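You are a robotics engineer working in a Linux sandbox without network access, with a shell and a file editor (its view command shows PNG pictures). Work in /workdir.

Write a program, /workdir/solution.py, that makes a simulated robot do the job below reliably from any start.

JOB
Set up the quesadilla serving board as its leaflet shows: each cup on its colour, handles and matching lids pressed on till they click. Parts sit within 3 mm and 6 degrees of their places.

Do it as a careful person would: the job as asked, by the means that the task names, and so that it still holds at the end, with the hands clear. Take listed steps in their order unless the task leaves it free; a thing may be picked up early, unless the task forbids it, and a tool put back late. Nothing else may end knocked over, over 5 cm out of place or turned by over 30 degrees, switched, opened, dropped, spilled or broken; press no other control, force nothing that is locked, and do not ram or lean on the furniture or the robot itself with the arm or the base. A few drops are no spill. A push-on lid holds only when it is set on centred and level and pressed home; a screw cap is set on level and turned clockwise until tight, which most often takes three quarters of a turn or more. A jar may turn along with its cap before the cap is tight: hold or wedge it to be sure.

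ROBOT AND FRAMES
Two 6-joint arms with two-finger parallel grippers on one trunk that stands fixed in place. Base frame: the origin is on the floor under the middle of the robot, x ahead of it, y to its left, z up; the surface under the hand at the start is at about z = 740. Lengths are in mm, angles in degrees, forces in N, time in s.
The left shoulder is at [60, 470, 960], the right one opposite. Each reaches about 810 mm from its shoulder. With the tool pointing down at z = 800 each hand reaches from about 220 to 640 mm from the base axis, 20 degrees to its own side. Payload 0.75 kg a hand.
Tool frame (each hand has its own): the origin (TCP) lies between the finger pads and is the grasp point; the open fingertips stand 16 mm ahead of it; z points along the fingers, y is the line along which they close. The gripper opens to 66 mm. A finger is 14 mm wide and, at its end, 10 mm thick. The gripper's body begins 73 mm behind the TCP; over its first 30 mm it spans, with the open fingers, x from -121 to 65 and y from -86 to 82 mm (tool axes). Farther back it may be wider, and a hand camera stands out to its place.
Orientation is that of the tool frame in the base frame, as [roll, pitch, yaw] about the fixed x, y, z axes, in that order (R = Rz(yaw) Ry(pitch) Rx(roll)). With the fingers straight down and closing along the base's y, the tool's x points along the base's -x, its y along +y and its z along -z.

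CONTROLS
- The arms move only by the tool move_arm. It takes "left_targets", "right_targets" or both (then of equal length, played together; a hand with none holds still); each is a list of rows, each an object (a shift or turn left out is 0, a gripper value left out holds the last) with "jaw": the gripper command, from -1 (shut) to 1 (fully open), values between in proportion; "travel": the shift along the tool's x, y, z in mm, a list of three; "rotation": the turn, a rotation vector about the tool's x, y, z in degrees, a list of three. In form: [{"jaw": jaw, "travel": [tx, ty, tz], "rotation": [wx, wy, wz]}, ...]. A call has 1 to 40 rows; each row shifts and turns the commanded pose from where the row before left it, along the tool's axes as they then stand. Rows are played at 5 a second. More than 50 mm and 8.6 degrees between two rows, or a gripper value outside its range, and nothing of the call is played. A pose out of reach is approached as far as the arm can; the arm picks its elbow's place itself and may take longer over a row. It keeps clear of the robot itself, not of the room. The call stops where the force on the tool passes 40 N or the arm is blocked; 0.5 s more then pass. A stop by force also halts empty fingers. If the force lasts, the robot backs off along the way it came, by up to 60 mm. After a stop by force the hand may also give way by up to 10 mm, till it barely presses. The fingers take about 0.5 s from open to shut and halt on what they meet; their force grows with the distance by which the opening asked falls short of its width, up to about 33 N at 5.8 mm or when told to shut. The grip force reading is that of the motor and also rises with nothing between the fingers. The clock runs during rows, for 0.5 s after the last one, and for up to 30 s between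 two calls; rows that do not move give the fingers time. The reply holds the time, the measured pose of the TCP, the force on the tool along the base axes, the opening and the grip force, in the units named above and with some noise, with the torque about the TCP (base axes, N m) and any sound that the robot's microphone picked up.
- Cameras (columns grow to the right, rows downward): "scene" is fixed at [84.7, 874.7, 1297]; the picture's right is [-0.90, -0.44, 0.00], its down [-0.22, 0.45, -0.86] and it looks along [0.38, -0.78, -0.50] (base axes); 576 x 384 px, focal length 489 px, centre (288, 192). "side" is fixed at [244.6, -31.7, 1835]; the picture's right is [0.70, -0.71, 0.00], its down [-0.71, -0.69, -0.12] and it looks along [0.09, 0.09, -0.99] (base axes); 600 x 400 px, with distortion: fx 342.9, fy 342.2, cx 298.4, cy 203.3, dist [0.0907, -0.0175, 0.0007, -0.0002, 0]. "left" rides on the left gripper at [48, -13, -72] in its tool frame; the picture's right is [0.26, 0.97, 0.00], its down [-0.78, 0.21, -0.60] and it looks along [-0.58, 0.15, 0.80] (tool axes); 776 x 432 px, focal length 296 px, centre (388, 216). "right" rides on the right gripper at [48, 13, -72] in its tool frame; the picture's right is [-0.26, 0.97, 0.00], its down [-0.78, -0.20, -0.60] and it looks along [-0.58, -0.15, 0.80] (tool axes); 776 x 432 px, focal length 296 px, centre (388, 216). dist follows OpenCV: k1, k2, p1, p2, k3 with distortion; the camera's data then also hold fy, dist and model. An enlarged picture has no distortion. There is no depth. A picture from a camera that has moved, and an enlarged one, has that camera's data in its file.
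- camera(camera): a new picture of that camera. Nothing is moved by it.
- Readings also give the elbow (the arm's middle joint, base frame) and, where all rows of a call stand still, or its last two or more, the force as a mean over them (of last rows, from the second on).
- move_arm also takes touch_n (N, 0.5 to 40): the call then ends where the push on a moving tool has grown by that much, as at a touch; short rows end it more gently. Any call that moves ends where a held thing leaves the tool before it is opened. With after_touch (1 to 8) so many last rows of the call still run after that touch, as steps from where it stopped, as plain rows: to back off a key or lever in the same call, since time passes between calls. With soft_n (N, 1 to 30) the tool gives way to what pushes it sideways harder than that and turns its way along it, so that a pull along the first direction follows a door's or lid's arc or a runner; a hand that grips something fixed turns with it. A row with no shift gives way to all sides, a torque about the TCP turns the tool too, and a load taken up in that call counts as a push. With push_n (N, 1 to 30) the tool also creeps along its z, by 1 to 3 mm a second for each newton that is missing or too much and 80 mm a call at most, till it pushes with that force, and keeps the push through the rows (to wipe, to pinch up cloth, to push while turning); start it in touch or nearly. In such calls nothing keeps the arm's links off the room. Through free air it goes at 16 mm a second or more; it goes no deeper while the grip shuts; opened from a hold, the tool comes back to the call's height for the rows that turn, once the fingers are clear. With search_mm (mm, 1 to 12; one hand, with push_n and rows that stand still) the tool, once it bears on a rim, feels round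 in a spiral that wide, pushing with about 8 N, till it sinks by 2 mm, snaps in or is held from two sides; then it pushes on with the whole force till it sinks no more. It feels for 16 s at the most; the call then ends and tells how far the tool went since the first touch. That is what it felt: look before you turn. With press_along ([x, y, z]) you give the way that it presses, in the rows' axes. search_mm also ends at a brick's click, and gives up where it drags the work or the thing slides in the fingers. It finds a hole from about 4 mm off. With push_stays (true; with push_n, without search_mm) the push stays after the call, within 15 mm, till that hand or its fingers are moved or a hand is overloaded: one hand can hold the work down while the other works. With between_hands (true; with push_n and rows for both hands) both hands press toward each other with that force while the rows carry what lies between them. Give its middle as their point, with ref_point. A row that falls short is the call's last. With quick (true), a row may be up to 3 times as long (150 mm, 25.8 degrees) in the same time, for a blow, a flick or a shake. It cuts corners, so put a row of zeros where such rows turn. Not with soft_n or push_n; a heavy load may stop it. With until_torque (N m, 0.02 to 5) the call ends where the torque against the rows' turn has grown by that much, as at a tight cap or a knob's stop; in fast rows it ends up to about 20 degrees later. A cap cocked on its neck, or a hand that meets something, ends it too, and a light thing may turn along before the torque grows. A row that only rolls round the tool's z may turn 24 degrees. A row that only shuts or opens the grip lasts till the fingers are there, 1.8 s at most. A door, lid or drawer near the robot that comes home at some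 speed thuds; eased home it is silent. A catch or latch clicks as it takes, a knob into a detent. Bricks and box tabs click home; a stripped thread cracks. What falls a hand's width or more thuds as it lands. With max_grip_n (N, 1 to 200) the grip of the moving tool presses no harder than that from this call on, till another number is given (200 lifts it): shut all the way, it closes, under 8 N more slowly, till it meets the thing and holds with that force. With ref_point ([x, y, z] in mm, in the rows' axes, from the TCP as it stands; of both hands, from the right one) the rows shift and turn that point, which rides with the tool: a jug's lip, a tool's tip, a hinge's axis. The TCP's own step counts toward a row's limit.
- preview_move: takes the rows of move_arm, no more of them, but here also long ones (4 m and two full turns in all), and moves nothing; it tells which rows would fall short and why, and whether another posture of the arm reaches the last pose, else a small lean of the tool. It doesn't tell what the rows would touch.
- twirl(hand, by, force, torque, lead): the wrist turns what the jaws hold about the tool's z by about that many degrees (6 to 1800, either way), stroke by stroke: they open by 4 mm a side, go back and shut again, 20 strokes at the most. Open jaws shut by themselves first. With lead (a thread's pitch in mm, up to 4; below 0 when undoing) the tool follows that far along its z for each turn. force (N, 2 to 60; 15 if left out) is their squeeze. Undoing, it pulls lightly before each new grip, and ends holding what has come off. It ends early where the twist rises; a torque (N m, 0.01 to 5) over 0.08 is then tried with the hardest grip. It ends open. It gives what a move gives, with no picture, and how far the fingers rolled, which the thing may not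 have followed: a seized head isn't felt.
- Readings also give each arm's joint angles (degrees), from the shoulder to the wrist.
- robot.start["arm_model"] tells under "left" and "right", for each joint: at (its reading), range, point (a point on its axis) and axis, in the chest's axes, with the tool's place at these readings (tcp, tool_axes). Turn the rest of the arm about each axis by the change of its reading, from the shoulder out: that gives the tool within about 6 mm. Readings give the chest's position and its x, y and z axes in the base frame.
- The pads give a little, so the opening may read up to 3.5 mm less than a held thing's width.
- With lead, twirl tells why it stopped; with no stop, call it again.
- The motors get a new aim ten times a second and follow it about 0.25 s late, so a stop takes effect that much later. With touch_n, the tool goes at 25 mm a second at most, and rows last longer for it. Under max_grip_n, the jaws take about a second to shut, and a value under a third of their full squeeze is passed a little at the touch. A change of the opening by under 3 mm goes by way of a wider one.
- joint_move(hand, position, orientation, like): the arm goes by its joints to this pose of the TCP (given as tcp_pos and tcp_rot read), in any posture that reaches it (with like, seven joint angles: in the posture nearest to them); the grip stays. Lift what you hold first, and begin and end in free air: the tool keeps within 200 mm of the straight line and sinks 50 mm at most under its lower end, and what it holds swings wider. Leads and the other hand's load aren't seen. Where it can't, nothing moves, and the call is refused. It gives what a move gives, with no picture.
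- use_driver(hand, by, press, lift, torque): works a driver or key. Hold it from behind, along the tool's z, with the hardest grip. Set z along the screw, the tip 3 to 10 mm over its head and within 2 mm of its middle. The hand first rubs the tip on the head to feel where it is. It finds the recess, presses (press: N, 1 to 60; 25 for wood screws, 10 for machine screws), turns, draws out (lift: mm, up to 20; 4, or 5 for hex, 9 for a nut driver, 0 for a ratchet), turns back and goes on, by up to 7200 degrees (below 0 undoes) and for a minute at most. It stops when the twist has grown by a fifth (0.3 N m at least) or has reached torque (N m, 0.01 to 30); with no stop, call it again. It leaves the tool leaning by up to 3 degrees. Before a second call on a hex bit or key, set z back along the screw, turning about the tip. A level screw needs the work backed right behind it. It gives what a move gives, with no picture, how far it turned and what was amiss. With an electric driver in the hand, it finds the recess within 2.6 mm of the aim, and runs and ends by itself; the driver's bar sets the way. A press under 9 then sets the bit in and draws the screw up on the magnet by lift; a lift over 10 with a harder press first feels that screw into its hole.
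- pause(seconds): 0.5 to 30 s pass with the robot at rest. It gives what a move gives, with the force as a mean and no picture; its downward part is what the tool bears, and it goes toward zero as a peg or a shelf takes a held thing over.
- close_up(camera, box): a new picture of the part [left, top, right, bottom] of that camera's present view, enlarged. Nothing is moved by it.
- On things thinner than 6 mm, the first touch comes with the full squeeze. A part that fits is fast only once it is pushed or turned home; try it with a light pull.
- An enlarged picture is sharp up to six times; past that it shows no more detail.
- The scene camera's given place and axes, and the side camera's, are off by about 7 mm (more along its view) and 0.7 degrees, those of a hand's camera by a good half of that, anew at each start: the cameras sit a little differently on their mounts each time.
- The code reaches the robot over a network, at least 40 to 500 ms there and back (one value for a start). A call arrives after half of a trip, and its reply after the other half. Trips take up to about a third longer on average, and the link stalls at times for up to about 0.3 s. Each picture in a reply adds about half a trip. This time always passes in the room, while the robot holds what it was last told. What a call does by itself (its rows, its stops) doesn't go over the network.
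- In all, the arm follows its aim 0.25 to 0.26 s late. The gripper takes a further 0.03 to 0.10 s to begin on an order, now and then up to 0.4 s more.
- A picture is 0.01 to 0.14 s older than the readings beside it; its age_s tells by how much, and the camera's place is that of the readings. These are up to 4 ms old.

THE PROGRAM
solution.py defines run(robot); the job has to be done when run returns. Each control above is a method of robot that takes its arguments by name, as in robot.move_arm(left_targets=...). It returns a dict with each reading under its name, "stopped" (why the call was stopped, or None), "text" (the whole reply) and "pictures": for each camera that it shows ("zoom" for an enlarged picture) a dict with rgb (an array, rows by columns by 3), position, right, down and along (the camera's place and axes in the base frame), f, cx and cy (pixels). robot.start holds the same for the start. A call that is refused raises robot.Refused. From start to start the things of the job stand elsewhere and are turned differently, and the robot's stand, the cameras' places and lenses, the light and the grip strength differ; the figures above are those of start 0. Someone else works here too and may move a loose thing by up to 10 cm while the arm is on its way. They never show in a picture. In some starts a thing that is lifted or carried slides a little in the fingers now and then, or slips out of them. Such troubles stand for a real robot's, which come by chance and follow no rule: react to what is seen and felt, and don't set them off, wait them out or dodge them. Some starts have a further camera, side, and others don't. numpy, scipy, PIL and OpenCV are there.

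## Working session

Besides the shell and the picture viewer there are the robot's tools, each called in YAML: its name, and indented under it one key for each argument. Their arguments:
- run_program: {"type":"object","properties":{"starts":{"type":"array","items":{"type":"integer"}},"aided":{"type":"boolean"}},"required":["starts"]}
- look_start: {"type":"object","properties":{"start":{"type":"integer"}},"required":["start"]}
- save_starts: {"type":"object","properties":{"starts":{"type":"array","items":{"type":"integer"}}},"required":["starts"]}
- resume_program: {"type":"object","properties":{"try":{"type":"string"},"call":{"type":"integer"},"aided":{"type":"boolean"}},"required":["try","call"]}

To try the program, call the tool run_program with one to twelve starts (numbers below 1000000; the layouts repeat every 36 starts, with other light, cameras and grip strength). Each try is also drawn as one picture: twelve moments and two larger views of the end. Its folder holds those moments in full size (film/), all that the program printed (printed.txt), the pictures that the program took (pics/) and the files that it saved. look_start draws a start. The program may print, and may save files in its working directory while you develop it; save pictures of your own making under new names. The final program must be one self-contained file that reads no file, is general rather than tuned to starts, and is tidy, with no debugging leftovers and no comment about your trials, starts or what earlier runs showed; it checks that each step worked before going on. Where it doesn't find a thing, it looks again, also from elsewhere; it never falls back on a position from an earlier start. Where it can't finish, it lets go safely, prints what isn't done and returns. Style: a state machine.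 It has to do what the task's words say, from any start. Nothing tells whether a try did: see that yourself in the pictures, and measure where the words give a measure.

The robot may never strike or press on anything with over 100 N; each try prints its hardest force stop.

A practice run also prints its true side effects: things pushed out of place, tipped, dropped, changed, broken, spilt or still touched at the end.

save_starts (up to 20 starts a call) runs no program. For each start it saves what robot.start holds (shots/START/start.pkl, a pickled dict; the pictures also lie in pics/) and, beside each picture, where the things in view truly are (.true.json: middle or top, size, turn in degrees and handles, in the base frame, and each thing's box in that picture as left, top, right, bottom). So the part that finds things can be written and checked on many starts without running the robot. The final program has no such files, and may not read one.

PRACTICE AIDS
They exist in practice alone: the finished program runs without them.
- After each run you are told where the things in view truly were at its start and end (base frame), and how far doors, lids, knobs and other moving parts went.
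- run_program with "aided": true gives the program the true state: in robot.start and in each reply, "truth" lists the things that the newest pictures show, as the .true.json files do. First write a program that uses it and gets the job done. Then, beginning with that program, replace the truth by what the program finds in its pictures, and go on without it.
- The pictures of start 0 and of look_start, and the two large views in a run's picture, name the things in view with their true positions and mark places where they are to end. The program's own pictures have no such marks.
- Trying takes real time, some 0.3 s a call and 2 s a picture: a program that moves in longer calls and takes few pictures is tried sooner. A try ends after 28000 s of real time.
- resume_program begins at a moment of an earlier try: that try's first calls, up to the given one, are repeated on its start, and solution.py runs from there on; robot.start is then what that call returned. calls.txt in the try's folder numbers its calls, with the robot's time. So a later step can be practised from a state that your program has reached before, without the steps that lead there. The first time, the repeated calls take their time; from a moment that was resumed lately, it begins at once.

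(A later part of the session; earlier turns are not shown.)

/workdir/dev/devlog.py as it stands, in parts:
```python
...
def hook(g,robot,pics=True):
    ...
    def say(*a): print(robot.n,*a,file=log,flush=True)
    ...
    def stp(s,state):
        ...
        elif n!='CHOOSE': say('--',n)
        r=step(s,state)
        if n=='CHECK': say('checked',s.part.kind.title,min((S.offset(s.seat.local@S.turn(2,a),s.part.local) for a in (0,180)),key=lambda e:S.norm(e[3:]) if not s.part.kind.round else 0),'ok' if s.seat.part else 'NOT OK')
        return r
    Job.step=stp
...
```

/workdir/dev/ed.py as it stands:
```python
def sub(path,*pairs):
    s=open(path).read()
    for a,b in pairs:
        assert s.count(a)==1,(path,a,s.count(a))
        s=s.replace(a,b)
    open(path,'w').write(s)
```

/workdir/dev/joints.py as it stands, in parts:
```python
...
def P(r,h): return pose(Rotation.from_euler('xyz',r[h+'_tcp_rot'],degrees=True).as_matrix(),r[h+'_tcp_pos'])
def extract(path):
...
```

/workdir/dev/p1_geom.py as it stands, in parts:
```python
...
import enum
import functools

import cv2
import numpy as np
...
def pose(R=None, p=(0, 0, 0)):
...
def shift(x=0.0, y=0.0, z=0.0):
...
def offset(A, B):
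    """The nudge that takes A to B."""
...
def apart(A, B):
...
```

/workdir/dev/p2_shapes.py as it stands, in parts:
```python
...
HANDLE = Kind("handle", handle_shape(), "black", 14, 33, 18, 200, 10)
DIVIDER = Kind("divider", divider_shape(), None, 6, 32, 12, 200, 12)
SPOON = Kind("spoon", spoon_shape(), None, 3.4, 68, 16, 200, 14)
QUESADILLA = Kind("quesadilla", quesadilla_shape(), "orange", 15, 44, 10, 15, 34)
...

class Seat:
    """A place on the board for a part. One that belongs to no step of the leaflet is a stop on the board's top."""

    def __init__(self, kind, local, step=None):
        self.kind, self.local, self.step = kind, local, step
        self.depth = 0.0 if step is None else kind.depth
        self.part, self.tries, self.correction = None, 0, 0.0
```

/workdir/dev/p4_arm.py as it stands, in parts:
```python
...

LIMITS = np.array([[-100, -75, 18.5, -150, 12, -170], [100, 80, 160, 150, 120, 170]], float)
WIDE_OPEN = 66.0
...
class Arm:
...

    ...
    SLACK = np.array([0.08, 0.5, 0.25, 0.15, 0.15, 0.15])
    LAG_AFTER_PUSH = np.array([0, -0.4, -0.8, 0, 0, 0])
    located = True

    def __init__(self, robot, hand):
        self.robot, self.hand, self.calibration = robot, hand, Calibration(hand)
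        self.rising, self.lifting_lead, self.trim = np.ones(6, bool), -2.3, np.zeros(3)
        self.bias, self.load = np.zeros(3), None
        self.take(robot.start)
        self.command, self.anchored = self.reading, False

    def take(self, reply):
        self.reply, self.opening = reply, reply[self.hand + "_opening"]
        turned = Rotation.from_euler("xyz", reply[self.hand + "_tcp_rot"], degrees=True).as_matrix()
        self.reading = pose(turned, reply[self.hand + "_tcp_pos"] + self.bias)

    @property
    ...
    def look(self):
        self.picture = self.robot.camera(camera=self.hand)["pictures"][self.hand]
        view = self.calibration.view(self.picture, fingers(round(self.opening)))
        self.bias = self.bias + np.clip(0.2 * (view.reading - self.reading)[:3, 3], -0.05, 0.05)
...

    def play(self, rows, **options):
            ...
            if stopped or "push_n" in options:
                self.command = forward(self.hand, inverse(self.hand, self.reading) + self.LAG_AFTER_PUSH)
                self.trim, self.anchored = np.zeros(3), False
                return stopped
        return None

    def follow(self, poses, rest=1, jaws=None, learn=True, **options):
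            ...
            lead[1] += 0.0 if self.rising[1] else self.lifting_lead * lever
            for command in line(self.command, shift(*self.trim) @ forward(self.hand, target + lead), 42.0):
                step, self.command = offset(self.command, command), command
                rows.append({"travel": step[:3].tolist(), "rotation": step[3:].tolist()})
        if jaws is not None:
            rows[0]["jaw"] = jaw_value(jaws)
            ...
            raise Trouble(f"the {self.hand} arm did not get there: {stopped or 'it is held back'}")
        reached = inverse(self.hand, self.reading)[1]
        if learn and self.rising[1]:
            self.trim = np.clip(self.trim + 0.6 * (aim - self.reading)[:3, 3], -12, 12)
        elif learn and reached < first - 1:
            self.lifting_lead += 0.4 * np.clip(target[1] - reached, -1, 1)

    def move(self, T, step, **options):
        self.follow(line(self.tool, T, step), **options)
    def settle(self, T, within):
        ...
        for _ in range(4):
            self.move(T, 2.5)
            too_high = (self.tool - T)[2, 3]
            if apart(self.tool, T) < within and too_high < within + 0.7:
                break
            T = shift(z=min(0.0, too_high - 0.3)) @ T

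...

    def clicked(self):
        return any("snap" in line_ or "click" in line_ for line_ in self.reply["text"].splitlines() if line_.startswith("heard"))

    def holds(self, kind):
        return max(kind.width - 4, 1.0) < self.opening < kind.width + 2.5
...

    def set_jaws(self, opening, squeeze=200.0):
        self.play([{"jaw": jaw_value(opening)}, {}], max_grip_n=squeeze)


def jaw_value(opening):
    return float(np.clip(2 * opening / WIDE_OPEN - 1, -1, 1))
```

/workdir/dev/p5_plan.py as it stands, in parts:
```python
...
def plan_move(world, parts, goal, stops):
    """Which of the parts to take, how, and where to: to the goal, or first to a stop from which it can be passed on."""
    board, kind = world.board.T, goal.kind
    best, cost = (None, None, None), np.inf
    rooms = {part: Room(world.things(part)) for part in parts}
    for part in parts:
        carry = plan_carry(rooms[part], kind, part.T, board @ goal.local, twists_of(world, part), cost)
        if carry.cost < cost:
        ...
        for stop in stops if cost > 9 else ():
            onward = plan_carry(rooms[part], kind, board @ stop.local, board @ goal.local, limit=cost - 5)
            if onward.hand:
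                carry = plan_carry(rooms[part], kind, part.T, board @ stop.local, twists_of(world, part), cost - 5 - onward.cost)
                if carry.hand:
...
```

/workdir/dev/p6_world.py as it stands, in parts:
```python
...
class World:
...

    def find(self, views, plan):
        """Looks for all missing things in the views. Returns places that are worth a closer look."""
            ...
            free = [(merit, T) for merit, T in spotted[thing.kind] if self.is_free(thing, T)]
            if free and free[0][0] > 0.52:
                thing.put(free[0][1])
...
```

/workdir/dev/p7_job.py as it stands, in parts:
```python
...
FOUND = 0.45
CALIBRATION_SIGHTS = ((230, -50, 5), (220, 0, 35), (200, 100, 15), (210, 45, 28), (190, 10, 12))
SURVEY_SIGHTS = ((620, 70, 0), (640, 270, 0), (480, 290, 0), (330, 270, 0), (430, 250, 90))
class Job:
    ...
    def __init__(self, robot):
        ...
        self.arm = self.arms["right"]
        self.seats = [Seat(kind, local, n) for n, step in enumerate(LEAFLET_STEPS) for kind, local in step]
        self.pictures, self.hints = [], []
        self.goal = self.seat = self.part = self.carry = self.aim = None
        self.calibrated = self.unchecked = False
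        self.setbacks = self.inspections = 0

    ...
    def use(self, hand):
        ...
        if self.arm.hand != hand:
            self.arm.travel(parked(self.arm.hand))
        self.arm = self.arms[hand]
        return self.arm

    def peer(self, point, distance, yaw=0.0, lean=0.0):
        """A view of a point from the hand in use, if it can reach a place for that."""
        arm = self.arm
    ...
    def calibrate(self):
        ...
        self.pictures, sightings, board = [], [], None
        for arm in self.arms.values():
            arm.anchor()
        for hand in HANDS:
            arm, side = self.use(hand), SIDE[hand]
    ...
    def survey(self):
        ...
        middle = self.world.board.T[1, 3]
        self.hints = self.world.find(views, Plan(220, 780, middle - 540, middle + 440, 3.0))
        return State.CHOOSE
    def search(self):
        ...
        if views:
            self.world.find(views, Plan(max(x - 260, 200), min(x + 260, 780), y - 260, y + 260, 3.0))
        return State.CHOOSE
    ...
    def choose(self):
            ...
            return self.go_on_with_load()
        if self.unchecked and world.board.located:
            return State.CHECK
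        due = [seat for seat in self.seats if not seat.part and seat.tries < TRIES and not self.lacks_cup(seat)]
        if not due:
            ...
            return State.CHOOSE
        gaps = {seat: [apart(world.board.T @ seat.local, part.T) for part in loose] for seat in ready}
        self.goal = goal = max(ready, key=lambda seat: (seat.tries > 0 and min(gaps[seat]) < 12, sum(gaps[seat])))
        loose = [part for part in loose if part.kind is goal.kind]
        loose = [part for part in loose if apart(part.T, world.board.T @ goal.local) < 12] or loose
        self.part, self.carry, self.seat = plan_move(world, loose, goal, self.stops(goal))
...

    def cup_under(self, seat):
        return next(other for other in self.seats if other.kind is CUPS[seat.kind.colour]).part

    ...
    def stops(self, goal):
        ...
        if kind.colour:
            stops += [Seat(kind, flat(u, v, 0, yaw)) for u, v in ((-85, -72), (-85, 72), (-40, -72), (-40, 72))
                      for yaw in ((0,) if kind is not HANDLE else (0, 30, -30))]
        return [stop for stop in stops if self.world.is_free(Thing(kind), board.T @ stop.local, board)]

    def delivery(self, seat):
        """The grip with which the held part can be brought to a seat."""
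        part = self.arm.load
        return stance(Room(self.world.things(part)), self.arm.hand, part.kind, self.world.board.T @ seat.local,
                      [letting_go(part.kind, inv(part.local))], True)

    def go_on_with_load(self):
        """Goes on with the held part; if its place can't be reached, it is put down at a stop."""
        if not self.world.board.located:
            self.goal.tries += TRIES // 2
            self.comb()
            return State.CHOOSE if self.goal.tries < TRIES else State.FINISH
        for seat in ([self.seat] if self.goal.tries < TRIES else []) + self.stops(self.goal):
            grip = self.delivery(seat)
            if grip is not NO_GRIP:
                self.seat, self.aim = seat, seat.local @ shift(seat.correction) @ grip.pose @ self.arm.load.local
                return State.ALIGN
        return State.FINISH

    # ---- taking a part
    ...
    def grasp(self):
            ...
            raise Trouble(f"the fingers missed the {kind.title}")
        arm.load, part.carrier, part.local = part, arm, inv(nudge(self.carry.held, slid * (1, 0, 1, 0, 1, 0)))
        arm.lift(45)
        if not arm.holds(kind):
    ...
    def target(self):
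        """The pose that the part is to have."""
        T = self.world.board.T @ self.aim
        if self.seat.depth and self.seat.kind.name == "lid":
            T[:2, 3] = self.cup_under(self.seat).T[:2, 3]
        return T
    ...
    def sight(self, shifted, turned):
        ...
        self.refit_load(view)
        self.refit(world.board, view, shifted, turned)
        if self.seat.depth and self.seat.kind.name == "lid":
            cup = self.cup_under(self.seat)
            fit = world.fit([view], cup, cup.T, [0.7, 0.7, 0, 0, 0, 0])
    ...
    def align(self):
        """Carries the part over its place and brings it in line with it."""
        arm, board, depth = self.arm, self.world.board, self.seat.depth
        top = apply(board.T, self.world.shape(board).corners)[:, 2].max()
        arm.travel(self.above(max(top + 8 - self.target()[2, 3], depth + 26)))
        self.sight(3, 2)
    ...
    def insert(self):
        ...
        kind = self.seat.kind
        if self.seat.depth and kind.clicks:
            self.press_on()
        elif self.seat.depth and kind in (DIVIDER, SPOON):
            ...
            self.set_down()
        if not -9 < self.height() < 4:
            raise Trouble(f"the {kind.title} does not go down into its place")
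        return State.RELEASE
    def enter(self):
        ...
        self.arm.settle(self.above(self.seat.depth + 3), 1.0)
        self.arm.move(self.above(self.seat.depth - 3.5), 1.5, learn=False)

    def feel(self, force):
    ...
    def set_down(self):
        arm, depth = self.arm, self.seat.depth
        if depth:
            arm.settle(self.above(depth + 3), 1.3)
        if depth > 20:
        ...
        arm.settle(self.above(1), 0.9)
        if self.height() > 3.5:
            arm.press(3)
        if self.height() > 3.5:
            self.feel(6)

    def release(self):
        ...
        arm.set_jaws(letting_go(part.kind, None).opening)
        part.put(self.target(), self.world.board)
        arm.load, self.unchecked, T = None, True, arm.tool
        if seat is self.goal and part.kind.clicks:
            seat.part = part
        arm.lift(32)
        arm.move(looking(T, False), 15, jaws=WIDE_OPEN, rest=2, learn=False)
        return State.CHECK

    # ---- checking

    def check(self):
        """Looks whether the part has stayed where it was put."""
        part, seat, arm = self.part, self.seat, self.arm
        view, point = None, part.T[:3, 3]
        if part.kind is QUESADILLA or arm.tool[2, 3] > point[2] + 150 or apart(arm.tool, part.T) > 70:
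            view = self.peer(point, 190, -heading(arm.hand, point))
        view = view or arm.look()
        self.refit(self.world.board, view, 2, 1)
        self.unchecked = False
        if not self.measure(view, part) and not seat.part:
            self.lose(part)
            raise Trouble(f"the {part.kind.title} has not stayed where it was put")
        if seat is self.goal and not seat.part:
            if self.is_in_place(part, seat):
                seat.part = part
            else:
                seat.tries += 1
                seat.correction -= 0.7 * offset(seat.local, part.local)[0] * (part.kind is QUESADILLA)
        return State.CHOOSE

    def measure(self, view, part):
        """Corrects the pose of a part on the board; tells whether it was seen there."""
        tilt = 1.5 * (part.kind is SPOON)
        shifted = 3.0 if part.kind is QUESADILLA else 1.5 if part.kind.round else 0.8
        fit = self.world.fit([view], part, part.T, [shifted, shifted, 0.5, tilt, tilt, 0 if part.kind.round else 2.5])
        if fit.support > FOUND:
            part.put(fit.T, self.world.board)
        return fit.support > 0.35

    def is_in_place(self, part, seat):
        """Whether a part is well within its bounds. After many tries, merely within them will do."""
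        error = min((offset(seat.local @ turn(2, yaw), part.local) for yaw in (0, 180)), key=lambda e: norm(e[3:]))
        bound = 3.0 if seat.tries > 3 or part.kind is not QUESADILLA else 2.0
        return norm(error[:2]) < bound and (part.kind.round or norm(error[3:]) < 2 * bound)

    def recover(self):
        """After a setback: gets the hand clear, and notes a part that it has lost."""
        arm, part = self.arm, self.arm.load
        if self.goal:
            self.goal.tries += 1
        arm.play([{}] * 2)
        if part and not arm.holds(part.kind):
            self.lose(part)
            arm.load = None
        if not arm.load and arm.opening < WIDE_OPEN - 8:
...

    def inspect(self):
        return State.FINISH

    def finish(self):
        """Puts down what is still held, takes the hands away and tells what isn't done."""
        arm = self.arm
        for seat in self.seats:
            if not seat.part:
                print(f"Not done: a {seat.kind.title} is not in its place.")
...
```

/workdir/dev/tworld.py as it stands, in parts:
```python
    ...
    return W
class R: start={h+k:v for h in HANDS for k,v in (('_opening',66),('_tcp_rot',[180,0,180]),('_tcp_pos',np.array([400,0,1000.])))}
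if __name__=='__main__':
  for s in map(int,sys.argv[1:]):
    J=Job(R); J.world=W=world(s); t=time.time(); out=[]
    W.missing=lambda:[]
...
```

```bash
cd /workdir/dev; cp p[0-9]_*.py old/; cat > e1.py <<'E'
from ed import sub
sub('p1_geom.py',("import functools\n","import functools\nimport re\n"))
sub('p2_shapes.py',
('divider_shape(), None, 6, 32, 12, 200, 12)','divider_shape(), None, 6, 35, 12, 200, 12)'),
('spoon_shape(), None, 3.4, 68, 16, 200, 14)','spoon_shape(), None, 7, 46, 14, 200, 14)'),
('''class Seat:
    """A place on the board for a part. One that belongs to no step of the leaflet is a stop on the board's top."""

    def __init__(self, kind, local, step=None):
        self.kind, self.local, self.step = kind, local, step
        self.depth = 0.0 if step is None else kind.depth
        self.part, self.tries, self.correction = None, 0, 0.0
''','''class Seat(Thing):
    """A place for a part, which it enters by depth. One that belongs to no step of the leaflet is a stop on the way."""

    def __init__(self, kind, local, carrier, depth=0.0, step=None):
        super().__init__(kind, local, carrier)
        self.depth, self.step = depth, step
        self.part, self.tries, self.correction = None, 0, 0.0
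'''))
sub('p4_arm.py',
('[100, 80, 160, 150, 120, 170]','[100, -13, 160, 150, 120, 170]'),
('''    LAG_AFTER_PUSH = np.array([0, -0.4, -0.8, 0, 0, 0])
''','''    EASY = np.array([0, -0.9, -0.5, 0, 0, 0])
'''),
('''        self.rising, self.lifting_lead, self.trim = np.ones(6, bool), -2.3, np.zeros(3)
        self.bias, self.load = np.zeros(3), None
        self.take(robot.start)
        self.command, self.anchored = self.reading, False

    def take(self, reply):
        self.reply, self.opening = reply, reply[self.hand + "_opening"]
        turned = Rotation.from_euler("xyz", reply[self.hand + "_tcp_rot"], degrees=True).as_matrix()
        self.reading = pose(turned, reply[self.hand + "_tcp_pos"] + self.bias)
''','''        self.rising, self.lifting_lead = np.ones(6, bool), -2.3
        self.bias, self.load, self.sounds = np.zeros(3), None, []
        self.take(robot.start)
        self.lose_command()

    def take(self, reply):
        self.reply, self.opening = reply, reply[self.hand + "_opening"]
        turned = Rotation.from_euler("xyz", reply[self.hand + "_tcp_rot"], degrees=True).as_matrix()
        self.reading = pose(turned, reply[self.hand + "_tcp_pos"] + self.bias)
        self.hear(reply)

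    def hear(self, reply):
        heard = " ".join(re.findall("^heard.*", reply["text"], re.MULTILINE))
        self.sounds += [(sound, self.reading) for sound in re.findall("snap|click|pop", heard)]

    def clicked(self):
        """Whether the last sound was that of something going home."""
        return bool(self.sounds) and self.sounds[-1][0] != "pop"

    def lose_command(self, lag=0.0):
        """A push or a stop of either arm sets the commanded pose anew, to about the measured one."""
        self.command = forward(self.hand, inverse(self.hand, self.reading) + lag)
        self.trim, self.anchored = np.zeros(3), False
'''),
('''        self.picture = self.robot.camera(camera=self.hand)["pictures"][self.hand]
''','''        reply = self.robot.camera(camera=self.hand)
        self.picture = reply["pictures"][self.hand]
        self.hear(reply)
'''),
('''                self.command = forward(self.hand, inverse(self.hand, self.reading) + self.LAG_AFTER_PUSH)
                self.trim, self.anchored = np.zeros(3), False
                return stopped
        return None
''','''                self.lose_command(self.EASY * bool(self.reply["stopped"]))
                return stopped
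        return None

    def rows_to(self, command):
        rows = []
        for T in line(self.command, command, 42.0):
            step, self.command = offset(self.command, T), T
            rows.append({"travel": step[:3].tolist(), "rotation": step[3:].tolist()})
        return rows
'''),
('''            for command in line(self.command, shift(*self.trim) @ forward(self.hand, target + lead), 42.0):
                step, self.command = offset(self.command, command), command
                rows.append({"travel": step[:3].tolist(), "rotation": step[3:].tolist()})
''','''            rows += self.rows_to(shift(*self.trim) @ forward(self.hand, target + lead))
'''),
('''        reached = inverse(self.hand, self.reading)[1]
        if learn and self.rising[1]:
            self.trim = np.clip(self.trim + 0.6 * (aim - self.reading)[:3, 3], -12, 12)
        elif learn and reached < first - 1:
            self.lifting_lead += 0.4 * np.clip(target[1] - reached, -1, 1)
''','''        reached = inverse(self.hand, self.reading)
        if learn and not self.rising[1]:
            self.lifting_lead += 0.4 * np.clip(target[1] - reached[1], -1, 1) * (reached[1] < first - 0.5)
            reached[1] = target[1]
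        if learn and (self.rising[1] or learn == "always"):
            self.trim = np.clip(self.trim + 0.6 * (aim - forward(self.hand, reached))[:3, 3], -12, 12)
'''),
('''            self.move(T, 2.5)
            too_high''','''            self.move(T, 2.5, learn="always")
            too_high'''),
('''            if apart(self.tool, T) < within and too_high < within + 0.7:
''','''            if apart(self.tool, T) < within and too_high < within + 0.7 or self.clicked():
'''),
('''    def clicked(self):
        return any("snap" in line_ or "click" in line_ for line_ in self.reply["text"].splitlines() if line_.startswith("heard"))

''',''),
('''    def set_jaws(self, opening, squeeze=200.0):
        self.play([{"jaw": jaw_value(opening)}, {}], max_grip_n=squeeze)
''','''    def set_jaws(self, opening, squeeze=200.0):
        """Opens or shuts the jaws, with the joints eased first, so that the hand doesn't spring."""
        ease = self.rows_to(forward(self.hand, inverse(self.hand, self.reading) + self.EASY))
        self.play(ease + [{"jaw": jaw_value(opening)}, {}], max_grip_n=squeeze)
'''))
E
python e1.py
```

```text
(no output)
```

```bash
cd /workdir/dev; cat > e2.py <<'E'
from ed import sub
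sub('p4_arm.py',
('''            reached[1] = target[1]
        if learn and (self.rising[1] or learn == "always"):
''','''            learn, reached[1] = reached[1] > first - 2, target[1]
        if learn:
'''),
('self.move(T, 2.5, learn="always")','self.move(T, 2.5)'))
sub('p5_plan.py',
('''    board, kind = world.board.T, goal.kind
    best, cost = (None, None, None), np.inf
''','''    best, cost, kind = (None, None, None), np.inf, goal.kind
'''),
('part.T, board @ goal.local, twists_of','part.T, goal.T, twists_of'),
('kind, board @ stop.local, board @ goal.local, limit','kind, stop.T, goal.T, limit'),
('part.T, board @ stop.local, twists_of','part.T, stop.T, twists_of'))
sub('p6_world.py',
('def find(self, views, plan):','def find(self, views, plan, enough):'),
('free[0][0] > 0.52','free[0][0] > enough'))
sub('p7_job.py',
('''        self.seats = [Seat(kind, local, n) for n, step in enumerate(LEAFLET_STEPS) for kind, local in step]
        self.pictures, self.hints = [], []
        self.goal = self.seat = self.part = self.carry = self.aim = None
        self.calibrated = self.unchecked = False
''','''        self.seats = [Seat(kind, local, self.world.board, kind.depth, n)
                      for n, step in enumerate(LEAFLET_STEPS) for kind, local in step]
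        self.pictures, self.hints, self.unchecked, self.loosened = [], [], [], set()
        self.goal = self.seat = self.origin = self.part = self.carry = self.aim = None
        self.calibrated = False
'''),
('''            self.arm.travel(parked(self.arm.hand))
        self.arm = self.arms[hand]
        return self.arm
''','''            self.arm.travel(parked(self.arm.hand))
            self.arms[hand].take({**self.arm.reply, "text": ""})
            self.arm = self.arms[hand]
            self.arm.lose_command()
        return self.arm
'''),
('''        for arm in self.arms.values():
            arm.anchor()
''',''),
('middle + 440, 3.0))','middle + 440, 3.0), 0.52)'),
('y - 260, y + 260, 3.0))','y - 260, y + 260, 3.0), 0.46)'),
('''        if self.unchecked and world.board.located:
            return State.CHECK
''','''        self.note_pops()
        if self.unchecked and world.board.located:
            return State.CHECK
'''),
('apart(world.board.T @ seat.local, part.T)','apart(seat.T, part.T)'),
('apart(part.T, world.board.T @ goal.local) < 12','apart(part.T, goal.T) < 12'),
('''    def cup_under(self, seat):
''','''    def note_pops(self):
        """A pop means that a pressed part near the hand may have come loose: it is to be pressed again."""
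        for place in [place for sound, place in self.arm.sounds if sound == "pop"]:
            for seat in self.seats:
                if seat.kind.clicks and seat.part and seat.part.located and apart(seat.T, place) < 100:
                    self.loosened.add(seat.part)
                    seat.part, seat.tries = None, seat.tries + 1
        self.arm.sounds = []

    def cup_under(self, seat):
'''),
('Seat(kind, flat(u, v, 0, yaw)) for','Seat(kind, flat(u, v, 0, yaw), board) for'),
('Thing(kind), board.T @ stop.local, board)','Thing(kind), stop.T, board)'),
('''        part = self.arm.load
        return stance(Room(self.world.things(part)), self.arm.hand, part.kind, self.world.board.T @ seat.local,
                      [letting_go(part.kind, inv(part.local))], True)
''','''        part = self.arm.load
        grip = letting_go(part.kind, inv(part.local))
        return stance(Room(self.world.things(part)), self.arm.hand, part.kind, seat.T, [grip], True) if seat.located else NO_GRIP
'''),
('''        """Goes on with the held part; if its place can't be reached, it is put down at a stop."""
        if not self.world.board.located:
            self.goal.tries += TRIES // 2
            self.comb()
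            return State.CHOOSE if self.goal.tries < TRIES else State.FINISH
        for seat in ([self.seat] if self.goal.tries < TRIES else []) + self.stops(self.goal):
            grip = self.delivery(seat)
            if grip is not NO_GRIP:
                self.seat, self.aim = seat, seat.local @ shift(seat.correction) @ grip.pose @ self.arm.load.local
                return State.ALIGN
        return State.FINISH
''','''        """Goes on with the held part; if its place can't be reached, it is put down at a stop, or put back."""
        goal, found = self.goal, self.world.board.located
        if not found and goal.tries < TRIES:
            goal.tries += TRIES // 2
            self.comb()
            return State.CHOOSE
        for seat in ([self.seat] + self.stops(goal) if found and goal.tries < TRIES else []) + [self.origin]:
            grip = self.delivery(seat)
            if grip is not NO_GRIP and goal.tries < 2 * TRIES:
                goal.tries += seat is not self.seat
                self.seat, self.aim = seat, shift(seat.correction) @ grip.pose @ self.arm.load.local
                return State.ALIGN
        return State.FINISH
'''),
('''        arm.load, part.carrier, part.local = part, arm, inv(nudge(self.carry.held, slid * (1, 0, 1, 0, 1, 0)))
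''','''        sunk = part.carrier.kind.height - part.local[2, 3] if part.carrier else 0.0
        self.origin = Seat(kind, part.local, part.carrier, sunk * (sunk > 3))
        arm.load, part.carrier, part.local = part, arm, inv(nudge(self.carry.held, slid * (1, 0, 1, 0, 1, 0)))
        if part in self.loosened and apart(part.T, self.goal.T) < 5:
            arm.press(20)
            self.seat, self.aim = self.goal, inv(self.goal.T) @ self.origin.T
            return State.RELEASE
        self.loosened.discard(part)
'''),
('''        T = self.world.board.T @ self.aim
        if self.seat.depth and self.seat.kind.name == "lid":
''','''        T = self.seat.T @ self.aim
        if self.seat is self.goal and self.seat.kind.name == "lid":
'''),
('''        self.refit(world.board, view, shifted, turned)
        if self.seat.depth and self.seat.kind.name == "lid":
''','''        if self.seat.carrier:
            self.refit(self.seat.carrier, view, shifted, turned)
        if self.seat is self.goal and self.seat.kind.name == "lid":
'''),
('''        arm, board, depth = self.arm, self.world.board, self.seat.depth
        top = apply(board.T, self.world.shape(board).corners)[:, 2].max()
''','''        arm, depth = self.arm, self.seat.depth
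        top = max(apply(thing.T, thing.kind.shape.corners)[:, 2].max() for thing in self.world.things(arm.load))
'''),
('''        if self.seat.depth and kind.clicks:
''','''        if self.seat is self.goal and kind.clicks:
'''),
('''        if not -9 < self.height() < 4:
            raise''','''        if not self.arm.clicked() and not (-9 < self.height() < 4 and apart(self.arm.load.T, self.target()) < 6):
            raise'''),
('''        self.arm.move(self.above(self.seat.depth - 3.5), 1.5, learn=False)
''','''        if not self.arm.clicked():
            self.arm.move(self.above(self.seat.depth - 3.5), 1.5, learn=False)
'''),
('''        if self.height() > 3.5:
            arm.press(3)
        if self.height() > 3.5:
            self.feel(6)
''','''        if self.height() > 3.5 and apart(arm.load.T, self.target()) < 3:
            arm.press(3)
        if self.height() > 3.5 and apart(arm.load.T, self.target()) < 3:
            self.feel(6)
'''),
('''        part.put(self.target(), self.world.board)
        arm.load, self.unchecked, T = None, True, arm.tool
''','''        part.put(self.target(), seat.carrier)
        self.loosened.discard(part)
        arm.load, self.unchecked, T = None, [(part, seat)] if seat.carrier is self.world.board else [], arm.tool
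'''),
('''        arm.move(looking(T, False), 15, jaws=WIDE_OPEN, rest=2, learn=False)
        return State.CHECK
''','''        arm.move(looking(T, False), 15, jaws=WIDE_OPEN, rest=2, learn=False)
        return State.CHOOSE
'''),
('''        arm.play([{}] * 2)
''','''        arm.play([{}] * 2)
        if part and part.kind.clicks and arm.clicked():
            return State.RELEASE
'''),
('''    def inspect(self):
        return State.FINISH
''','''    def inspect(self):
        """Has the parts that stand loosely looked at once more, since placing one may have moved another."""
        self.inspections += 1
        if self.touched and self.inspections < 5:
            self.unchecked = [(seat.part, seat) for seat in self.seats if seat.part and seat.kind in (SPOON, QUESADILLA)]
        self.touched = False
        return State.CHOOSE if self.unchecked and self.world.board.located else State.FINISH
'''),
('self.calibrated = False\n','self.calibrated = self.touched = False\n'),
('''        self.loosened.discard(part)
        arm.load, self.un''','''        self.loosened.discard(part)
        self.touched = True
        arm.load, self.un'''),
)
s=open('p7_job.py').read()
a=s.index('    def check(self):'); b=s.index('    def recover(self):')
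s=s[:a]+'''    def check(self):
        """Looks whether parts of one sort have stayed where they were put."""
        kind = self.unchecked[0][0].kind
        checked = [(part, seat) for part, seat in self.unchecked if part.kind is kind]
        views = self.views_of([part for part, _ in checked])
        self.unchecked = [pair for pair in self.unchecked if pair not in checked]
        for part, seat in checked:
            seen = self.measure(views, part)
            if kind.clicks and seat.part:
                continue
            if seat.step is not None and (seat is self.goal or seat.part):
                seat.part = part if seen and self.is_in_place(part, seat) else None
                if not seat.part:
                    seat.tries += 1
                    seat.correction -= 0.7 * offset(seat.local, part.local)[0] * (kind is QUESADILLA)
            if not seen:
                print(f"A {kind.title} has not stayed where it was put.")
                self.lose(part)
        return State.CHOOSE

    def views_of(self, parts):
        """Views of parts on the board, each brought in line with the board."""
        board, kind, views = self.world.board, parts[0].kind, []
        point = np.mean([apply(part.T, (0, 0, kind.height / 2)) for part in parts], 0)
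        near = len(parts) == 1 and norm(self.arm.tool[:3, 3] - point) < 140
        if not near and point[1] * SIDE[self.arm.hand] < -120:
            self.use("left" if point[1] > 0 else "right")
        sights = [] if near and kind not in (SPOON, QUESADILLA) else [(190, 0)] if near else [(200, 0), (190, 25)]
        for sight in [None] * near + sights:
            view = self.peer(point, sight[0], -heading(self.arm.hand, point), sight[1]) if sight else self.arm.look()
            if view:
                self.refit(board, view, 2, 1)
                views.append((view, inv(board.T) @ view.frame))
        for view, frame in views:
            view.frame = board.T @ frame
        return [view for view, _ in views]

    def measure(self, views, part):
        """Corrects the pose of a part on the board; tells whether it was seen there."""
        if not views:
            return True
        fit = self.world.fit(views, part, part.T, PLAY[part.kind.name])
        if fit.support > FOUND:
            part.put(fit.T, self.world.board)
        return fit.support > 0.35

    def is_in_place(self, part, seat):
        """Whether a part is within its bounds; one with much play has to be well within them at first."""
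        kind = part.kind
        bound = 2.2 if kind in (SPOON, QUESADILLA) and seat.tries < 4 and not seat.part else 2.9
        points = [(0, 0, 0), (0, 0, kind.height / 2)]
        away = np.linalg.norm(apply(part.local, points) - apply(seat.local, points), axis=1).max()
        turned = min(norm(offset(seat.local @ turn(2, yaw), part.local)[3:]) for yaw in (0, 180))
        return away < bound + kind.round and (lean_of(part.local) if kind.round else turned) < 2 * bound

'''+s[b:]
s=s.replace('''CALIBRATION_SIGHTS =''','''# How far each sort of part may be off after it has been put down: shifts and turns along its own axes.
PLAY = {"handle": (0.8, 0.8, 0.5, 0, 0, 1), "divider": (0.8, 0.8, 1.5, 0, 0, 1.5), "cup": (2.5, 2.5, 3, 7, 7, 0),
        "lid": (1.5, 1.5, 0.5, 0, 0, 0), "spoon": (0.5, 0.5, 0.5, 2.5, 2.5, 2.5), "quesadilla": (3, 3, 0.5, 1, 0, 2.5)}
CALIBRATION_SIGHTS =''')
open('p7_job.py','w').write(s)
sub('devlog.py',
('''        r=step(s,state)
        if n=='CHECK': say('checked',s.part.kind.title,min((S.offset(s.seat.local@S.turn(2,a),s.part.local) for a in (0,180)),key=lambda e:S.norm(e[3:]) if not s.part.kind.round else 0),'ok' if s.seat.part else 'NOT OK')
''','''        before=list(s.unchecked)
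        r=step(s,state)
        for part,seat in before if n=='CHECK' else ():
            if (part,seat) not in s.unchecked: say('checked',part.kind.title,min((S.offset(seat.local@S.turn(2,a),part.local) for a in (0,180)),key=lambda e:S.norm(e[3:]) if not part.kind.round else 0) if part.located else 'LOST','ok' if seat.part else 'NOT OK' if seat is s.goal else '-')
'''))
sub('tworld.py',("start={h+k:v for h in HANDS","start={'text':''}|{h+k:v for h in HANDS"))
E
python e2.py; python build.py x1.py; (python tworld.py 0 1 2 3 4 5 6 7 8 9 > /tmp/t1.txt 2>&1 &  python tworld.py 10 11 12 13 14 15 16 17 18 19 > /tmp/t2.txt 2>&1; wait); cat /tmp/t1.txt /tmp/t2.txt
```

```text
1719 lines
Traceback (most recent call last):
  File "/workdir/dev/tworld.py", line 25, in <module>
    try: J.choose()
         ~~~~~~~~^^
  File "/workdir/dev/sol.py", line 1411, in choose
    gaps = {seat: [apart(seat.T, part.T) for part in loose] for seat in ready}
                         ^^^^^^
  File "/workdir/dev/sol.py", line 588, in T
    return self.carrier.T @ self.local if self.carrier else self.local
           ~~~~~~~~~~~~~~~^~~~~~~~~~~~
ValueError: matmul: Input operand 0 does not have enough dimensions (has 0, gufunc core with signature (n?,k),(k,m?)->(n?,m?) requires 1)
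Traceback (most recent call last):
  File "/workdir/dev/tworld.py", line 25, in <module>
    try: J.choose()
         ~~~~~~~~^^
  File "/workdir/dev/sol.py", line 1411, in choose
    gaps = {seat: [apart(seat.T, part.T) for part in loose] for seat in ready}
                         ^^^^^^
  File "/workdir/dev/sol.py", line 588, in T
    return self.carrier.T @ self.local if self.carrier else self.local
           ~~~~~~~~~~~~~~~^~~~~~~~~~~~
ValueError: matmul: Input operand 0 does not have enough dimensions (has 0, gufunc core with signature (n?,k),(k,m?)->(n?,m?) requires 1)
```

```bash
cd /workdir/dev; sed -i 's/J=Job(R); J.world=W=world(s);/J=Job(R); J.world=W=world(s); [setattr(x,"carrier",W.board) for x in J.seats];/' tworld.py; (python tworld.py 0 1 2 3 4 5 6 7 8 9 > /tmp/t1.txt 2>&1 &  python tworld.py 10 11 12 13 14 15 16 17 18 19 > /tmp/t2.txt 2>&1; wait); cat /tmp/t1.txt /tmp/t2.txt
```

```text
0 [411. 115.] Dl0/0 Dl0/0 Dl0/0 Dl7/0 Dl0/0 Cr16/1 Cr24/4~9 Cr24/1 Sl24/2 Sl32/2 Sl40/5~45 Ql0/1 Ql0/1 Ql0/1 Ql32/14t36 6s
1 [389. -75.] Dl7/1> Dr16/1 Dl16/3~12 Dl16/1 Dl7/0 Dl0/0 Cr0/0 Cr24/2 Cr0/0 Sr32/3 Sr48/6 Sl40/6 Ql32/7~39 Ql16/4 Ql16/3 Ql32/5 7s
2 [381. -93.] Dl16/1> Dr7/0 Dl24/4 Dl16/2 Dl7/1 Dl7/0 Cr0/0 Cr32/3 Cr0/0 Sr32/3 Sr48/6 s-- Qr32/7 Ql16/5 Ql16/3 Ql24/4 6s
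3 [395. -80.] Dl7/1> Dr16/1 Dl24/3 Dl16/1 Dl7/1 Dl7/0 Cr0/0 Cr16/1 Cr0/0 Sr32/2 Sr40/5 s-- Qr32/5 Ql16/5 Ql32/5 Ql40/12t24 7s
4 [386. 115.] Dl0/0 Dl0/0 Dl7/0 Dl7/0 Dl0/0 Cl24/2 Cl24/1 Cr24/1 Sl32/2 Sl40/5 s-- Ql0/1 Ql0/1 Ql24/5 Ql32/10t24 5s
5 [398.  77.] Dl0/0 Dl0/0 Dl0/0 Dl0/0 Dl0/0 Cr7/0 Cr24/1 Cr24/1 Sl32/2 Sl16/1 Sl7/1 Ql0/1 Ql0/1 Ql0/1 Ql16/3 4s
6 [412.  18.] Dl7/1 Dl0/0 Dl0/0 Dl0/0 Dl0/0 Cr16/1 Cr0/0 Cr16/1 Sl24/2> Sr7/0 Sl32/3 Sl24/2 Ql0/2 Ql16/3 Ql40/7 Qr24/3> Ql0/1 8s
7 [388. 127.] Dl0/0 Dl0/0 Dl0/0 Dl0/0 Dl0/0 Cr16/0 Cr32/3 Cl24/2 Sl16/1 Sl24/1 Sl32/3~29 Ql0/1 Ql0/1 Ql0/1 Ql16/5 5s
8 [424.  83.] Dl0/0 Dl0/0 Dl0/0 Dl0/0 Dl0/0 Cr7/0 Cl40/5 Cr24/2 Sl32/3 Sl24/1 Sl7/1 Ql0/1 Ql0/2 Ql7/2 Ql32/13t36 8s
9 [425.  54.] Dl7/0 Dl0/0 Dl0/0 Dl0/0 Dl0/0 Cr7/0 Cr48/8 Cr24/1 Sl32/5~30 Sl24/2 Sl24/2 Ql0/1 Ql7/2 Ql16/3 Ql48/17t36 6s
10 [399. -68.] Dl32/6~19 Dl24/3 Dl16/1 Dl7/0 Dl0/0 Cr0/0 Cr24/1 Cr16/1 Sr32/2 Sr40/5 Sl40/6 Ql32/6 Ql16/4 Ql16/3 Ql32/5 7s
11 [379.  26.] Dl0/0 Dl0/0 Dl0/0 Dl0/0 Dl0/0 Cr32/3 Cr7/0 Cr7/1 Sl32/4 Sl24/2 Sl16/1 Ql0/1 Ql16/3 Ql16/8t12~2 Ql32/9t24 7s
12 [388. -94.] Dl16/1> Dr7/0 Dl24/4~13 Dl16/2 Dl16/1 Dl7/0 Cr0/0 Cr0/0 Cr0/0 Sr32/3 Sr48/7 s-- Ql40/8 Ql24/6 Qr40/14t36 Ql40/17t48 13s
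13 [392.  23.] Dl7/0 Dl0/0 Dl0/0 Dl0/0 Dl0/0 Cr24/1 Cr16/1 Cr7/0 Sl32/4 Sl24/3 Sl24/2 Ql0/1 Ql0/1 Ql32/8t12 Ql32/10t24 6s
14 [396.  14.] Dl16/1> Dr7/0 Dl16/1> Dr7/0 Dl16/3 Dl16/1 Dl7/0 Cr32/3 Cr16/1 Cr16/2 Sl0/0 Sl7/0 Sl16/0 Ql7/0> Qr0/1 Ql24/6 Ql16/4 Ql7/3 11s
15 [404.  29.] Dl7/0 Dl0/0 Dl0/0 Dl0/0 Dl0/0 Cr24/2 Cr7/0 Cr16/1 Sl40/6 Sl32/2 Sl24/2 Ql0/2 Ql16/4 Ql32/10t24 Ql40/14t36 12s
16 [387.  12.] Dl7/0 Dl0/0 Dl0/0 Dl0/0 Dl0/0 Cr7/1 Cr0/0 Cr0/0 Sl40/6 Sl32/3 Sl24/2 Ql0/2 Ql0/1 Ql0/1 Ql24/4 5s
17 [376.  32.] Dl0/0 Dl0/0 Dl0/0 Dl0/0 Dl0/0 Cr0/0 Cr7/0 Cr16/0 Sl32/4 Sl24/2 Sl16/1 Ql0/1 Ql0/1 Ql16/4 Ql32/7 5s
18 [389. -28.] Dl16/2 Dl7/1 Dl7/0 Dl0/0 Dl0/0 Cr0/0 Cr7/0 Cr7/0 Sr40/6 Sl32/5 Sl32/3 Ql16/3 Ql24/5 Ql32/10t24 Qr40/14t36 14s
19 [ 434. -129.] Dl24/4>~17 Dr7/0 Dl24/4> Dr7/0 Dl24/4> Dr7/0 Dl24/4 Dl16/3~12 Cr24/1 Cr7/1 Cr0/0 Sr24/2 Sr40/4 Sr56/12 Qr32/5 Qr40/8 Ql32/8~43 Ql32/6 13s
```

```bash
cd /workdir/dev; cat > s2.py <<'E'
from sol import *
bowl=SPOON.shape.solids[1].corners
for z in (46,42,38):
  print('z',z)
  for lean in range(0,57,8):
    row=[]
    for spin in (0,15,30,45,60,75,90):
        G=flat(0,0,z,spin)@turn(1,-lean)@pose(DOWN)@inv(PADS)
        p=apply(inv(G),bowl); m=np.c_[p[:,0],np.abs(p[:,1])-3.5,p[:,2]]
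        row.append('%5.1f'%FINGER[0].depth(m).min())
    print(lean,*row)
E
python s2.py; cat > t4.py <<'E'
from tworld import *
J=Job(R); J.world=W=world(int(sys.argv[1])); [setattr(x,"carrier",W.board) for x in J.seats]
for s in J.seats:
    if s.step<4:
        p=next(p for p in W.parts if p.kind is s.kind and p.carrier is not W.board); p.put(s.T,W.board)
for p in W.parts:
  if p.kind is SPOON:
    room=Room(W.things(p))
    for h in HANDS: print('src',p.T[:2,3],h,' '.join('%4.1f'%stance(room,h,SPOON,p.T,[grip_on(SPOON,l)],False).cost for l in range(-56,57,8)))
for s in J.seats:
  if s.kind is SPOON:
    for h in HANDS: print('dst',s.T[:2,3],h,' '.join('%4.1f'%stance(room,h,SPOON,s.T,[letting_go(SPOON,grip_on(SPOON,l).pose)],True).cost for l in range(-56,57,8)))
E
python t4.py 4; python t4.py 12
```

```text
z 46
0   2.9   2.0  -0.0  -1.7  -3.4  -4.6  -4.9
8   2.9   1.9  -0.1  -1.8  -3.5  -4.6  -5.0
16   2.8   1.7  -0.3  -1.9  -3.3  -4.7  -5.0
24   2.7   1.6  -0.1  -1.6  -3.4  -4.6  -5.1
32   2.6   1.6   0.1  -1.7  -3.4  -4.7  -3.6
40   2.5   1.7   0.0  -1.7  -3.6  -3.9  -2.8
48   2.3   1.8  -0.1  -1.9  -3.6  -3.3  -2.1
56   2.3   1.6  -0.2  -1.8  -2.6  -1.8  -1.9
z 42
0   3.3   2.4   0.4  -1.3  -3.0  -4.1  -4.5
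8   3.3   2.3   0.3  -1.4  -3.1  -4.2  -4.6
16   3.2   2.1   0.1  -1.5  -3.1  -4.3  -4.6
24   3.1   2.0   0.3  -1.2  -3.0  -4.3  -4.8
32   3.0   2.0   0.4  -1.3  -3.1  -4.4  -3.6
40   2.8   2.0   0.3  -1.4  -3.2  -3.2  -2.1
48   2.7   2.1   0.2  -1.6  -2.3  -1.5  -1.0
56   2.7   2.2   0.0  -1.0  -1.1  -0.9   0.3
z 38
0   3.7   2.8   0.8  -0.9  -2.6  -3.7  -4.1
8   3.7   2.7   0.7  -1.0  -2.7  -3.8  -4.2
16   3.6   2.5   0.5  -1.1  -2.9  -3.9  -4.3
24   3.5   2.3   0.6  -0.9  -2.6  -3.9  -4.4
32   3.3   2.3   0.8  -1.0  -2.8  -3.9  -2.8
40   3.1   2.6   0.6  -1.1  -2.9  -2.3  -1.2
48   3.1   2.4   0.5  -1.1  -1.6  -0.7   0.3
56   3.5   2.4   1.0  -0.3   0.1   1.4   1.6
src [301.3 452.2] left  inf  2.1  0.0  inf  inf  inf  inf  inf  inf  inf  inf  inf  inf  1.3  1.8
src [301.3 452.2] right  inf  inf  inf  inf  inf  inf  inf  inf  inf  inf  inf  inf  inf  inf  inf
src [295.2 402.5] left  inf  2.1  0.0  inf  inf  inf  inf  inf  inf  inf  inf  inf  1.3  1.8  2.0
src [295.2 402.5] right  inf  inf  inf  inf  inf  inf  inf  inf  inf  inf  inf  inf  inf  inf  inf
src [289.1 352.9] left  inf  inf  0.0  0.0  inf  inf  inf  inf  inf  inf  inf  1.0  1.2  1.3  4.1
src [289.1 352.9] right  inf  inf  inf  inf  inf  inf  inf  inf  inf  inf  inf  inf  inf  inf  inf
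dst [319.4  12.3] left  inf  inf  inf  0.8  0.7  0.7  0.2  0.0  0.0  0.0  0.2  0.5  1.3  inf  inf
dst [319.4  12.3] right  inf  inf  1.2  0.8  0.8  0.8  1.0  0.1  0.0  0.0  0.2  0.5  0.9  1.5  5.5
dst [382.3  10.1] left  inf  inf  inf  0.6  0.4  0.6  0.7  0.6  0.0  0.0  0.0  0.2  0.9  inf  inf
dst [382.3  10.1] right  inf  inf  0.9  0.6  0.5  0.7  1.0  1.7  0.3  0.0  0.0  0.2  0.5  0.9  4.6
dst [445.3   7.9] left  inf  inf  inf  0.4  0.4  0.9  2.1  inf  1.8  0.5  0.0  0.1  0.5  inf  inf
dst [445.3   7.9] right  inf  inf  0.6  0.3  0.5  1.4  3.1  inf  inf  1.0  0.1  0.0  0.2  0.5  4.0
src [349.9 255.6] left  inf  2.2  0.1  0.1  0.0  0.0  0.0  0.0  0.1  0.2  0.3  0.5  0.8  1.0  1.6
src [349.9 255.6] right  inf  inf  inf  inf  inf  inf  inf  inf  inf  inf  inf  inf  inf  inf  inf
src [335.3 207.8] left  inf  2.2  0.0  0.0  0.0  0.0  0.0  0.0  0.1  0.2  0.3  0.5  0.9  1.5  1.6
src [335.3 207.8] right  inf  inf  inf  inf  inf  inf  inf  inf  inf  inf  inf  inf  inf  2.6  inf
src [320.7 160. ] left  inf  inf  0.0  0.0  0.0  0.0  0.0  0.0  0.0  0.2  0.8  0.9  0.9  1.0  3.2
src [320.7 160. ] right  inf  inf  2.1  inf  inf  inf  inf  inf  inf  inf  inf  1.1  0.7  inf  inf
dst [ 325. -199.] left  inf  inf  inf  inf  inf  inf  inf  inf  inf  inf  inf  inf  inf  inf  inf
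dst [ 325. -199.] right  inf  inf  0.8  0.2  0.0  0.0  0.0  0.0  0.1  0.3  0.5  0.8  1.1  1.4  5.1
dst [ 388. -199.] left  inf  inf  inf  inf  inf  inf  inf  inf  inf  inf  inf  inf  inf  inf  inf
dst [ 388. -199.] right  inf  inf  0.5  0.2  0.0  0.0  0.0  0.0  0.0  0.1  0.3  0.5  0.6  1.0  4.6
dst [ 451. -199.] left  inf  inf  inf  inf  inf  inf  inf  inf  inf  inf  inf  inf  inf  inf  inf
dst [ 451. -199.] right  inf  inf  0.4  0.1  0.0  0.0  0.0  0.0  0.0  0.1  0.1  0.2  0.4  0.7  4.3
```

```bash
cd /workdir/dev; cat > a1.py <<'E'
import pickle,glob,numpy as np
from joints import *
s=pickle.load(open('../shots/0/start.pkl','rb'))
for h in HANDS:
    m=s['arm_model'][h]; print(h,s[h+'_joint angles'],inverse(h,P(s,h)))
    for j in (m['joints'] if 'joints' in m else m): print(j)
Q=[]
for p in glob.glob('../runs/*/rec.pkl'):
    Q+=[o['q1'] for o in extract(p[:-8])]
Q=np.array(Q); print(Q.min(0),Q.max(0))
T=flat(301,452,790)@pose(DOWN); print(inverse('left',T))
E
python a1.py | cut -c1-200
```

```text
left [24.5, 7.5, 0.0, 88.7, -0.1, 84.4, 24.4] [-24.53 -71.23  77.48   0.16  84.37 -24.45]
at
range
point
axis
slides
tcp
tool_axes
right [54.1, 27.1, 0.0, 62.1, 0.0, 91.6, 53.9] [ 54.08 -51.71  50.94  -0.01  91.63  53.98]
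at
range
point
axis
slides
tcp
tool_axes
[ -67.80  -94.76    3.41  -61.30   26.36 -162.04] [ 68.94  -7.71 121.26  81.81 125.53 148.24]
[ -4.27 -72.05 132.62  -0.00  29.44  -4.27]
```

```bash
cd /workdir/dev; cat > a1.py <<'E'
import pickle,glob,numpy as np
from joints import *
s=pickle.load(open('../shots/0/start.pkl','rb'))
for h in HANDS:
    m=s['arm_model'][h]; print(h,m['at'],m['range'],m['axis'])
for z in (790,835,895):
  for lean in (0,16,32):
    T=flat(301,452,z)@turn(0,lean)@pose(DOWN); print(z,lean,inverse('left',T))
E
python a1.py | cut -c1-400; grep -n "LIMITS" old/*.py base.py v0.py | head; grep -h "at its end\|itself" ../runs/*/log.txt | sed 's/.*(row [0-9]*: //' | cut -c1-60 | sort | uniq -c
```

```text
left [24.5, 7.55, 0.0, 88.69, -0.09, 84.44, 24.4] [[-175.0, 175.0], [-104.0, 70.0], [0.0, 0.0], [2.0, 178.0], [-175.0, 175.0], [-105.0, 126.0], [-175.0, 175.0]] [[0.0, 0.0, -1.0], [0.4146, 0.91, 0.0], [0.0, 0.0, 0.0], [0.4146, 0.91, 0.0], [-0.9046, 0.4122, 0.1086], [0.4148, 0.9099, 0.0015], [0.0102, -0.0063, 0.9999]]
right [54.08, 27.11, 0.0, 62.13, 0.02, 91.64, 53.89] [[-175.0, 175.0], [-104.0, 70.0], [0.0, 0.0], [2.0, 178.0], [-175.0, 175.0], [-105.0, 126.0], [-175.0, 175.0]] [[0.0, 0.0, 1.0], [-0.8098, 0.5867, 0.0], [0.0, 0.0, 0.0], [-0.8098, 0.5867, 0.0], [0.5866, 0.8097, 0.0133], [-0.8098, 0.5867, 0.0004], [-0.0094, -0.0122, -0.9999]]
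790 0 [ -4.27 -72.05 132.62  -0.00  29.44  -4.27]
790 16 [-16.86 -69.13 130.69  26.55  36.17 -39.46]
790 32 [-27.19 -62.20 126.88  39.02  48.47 -59.46]
835 0 [ -4.27 -81.30 130.66  -0.00  40.64  -4.27]
835 16 [-16.86 -78.26 129.06  21.51  46.02 -32.80]
835 32 [-27.19 -71.27 126.12  34.48  56.36 -52.04]
895 0 [ -4.27 -90.89 125.67  -0.00  55.22  -4.27]
895 16 [-16.86 -87.97 124.53  17.84  59.45 -26.79]
895 32 [-27.19 -81.42 122.74  30.61  67.79 -43.81]
old/p4_arm.py:5:LIMITS = np.array([[-100, -75, 18.5, -150, 12, -170], [100, 80, 160, 150, 120, 170]], float)
old/p4_arm.py:15:    return bool((q > LIMITS[0] - slack).all() and (q < LIMITS[1] + slack).all())
      1 joint 2 at its end (1 is at the shoulder); short by 0.0 mm a
      2 joint 2 at its end (1 is at the shoulder); short by 5.0 mm a
      1 joint 5 at its end (1 is at the shoulder); short by 7.0 mm a
```

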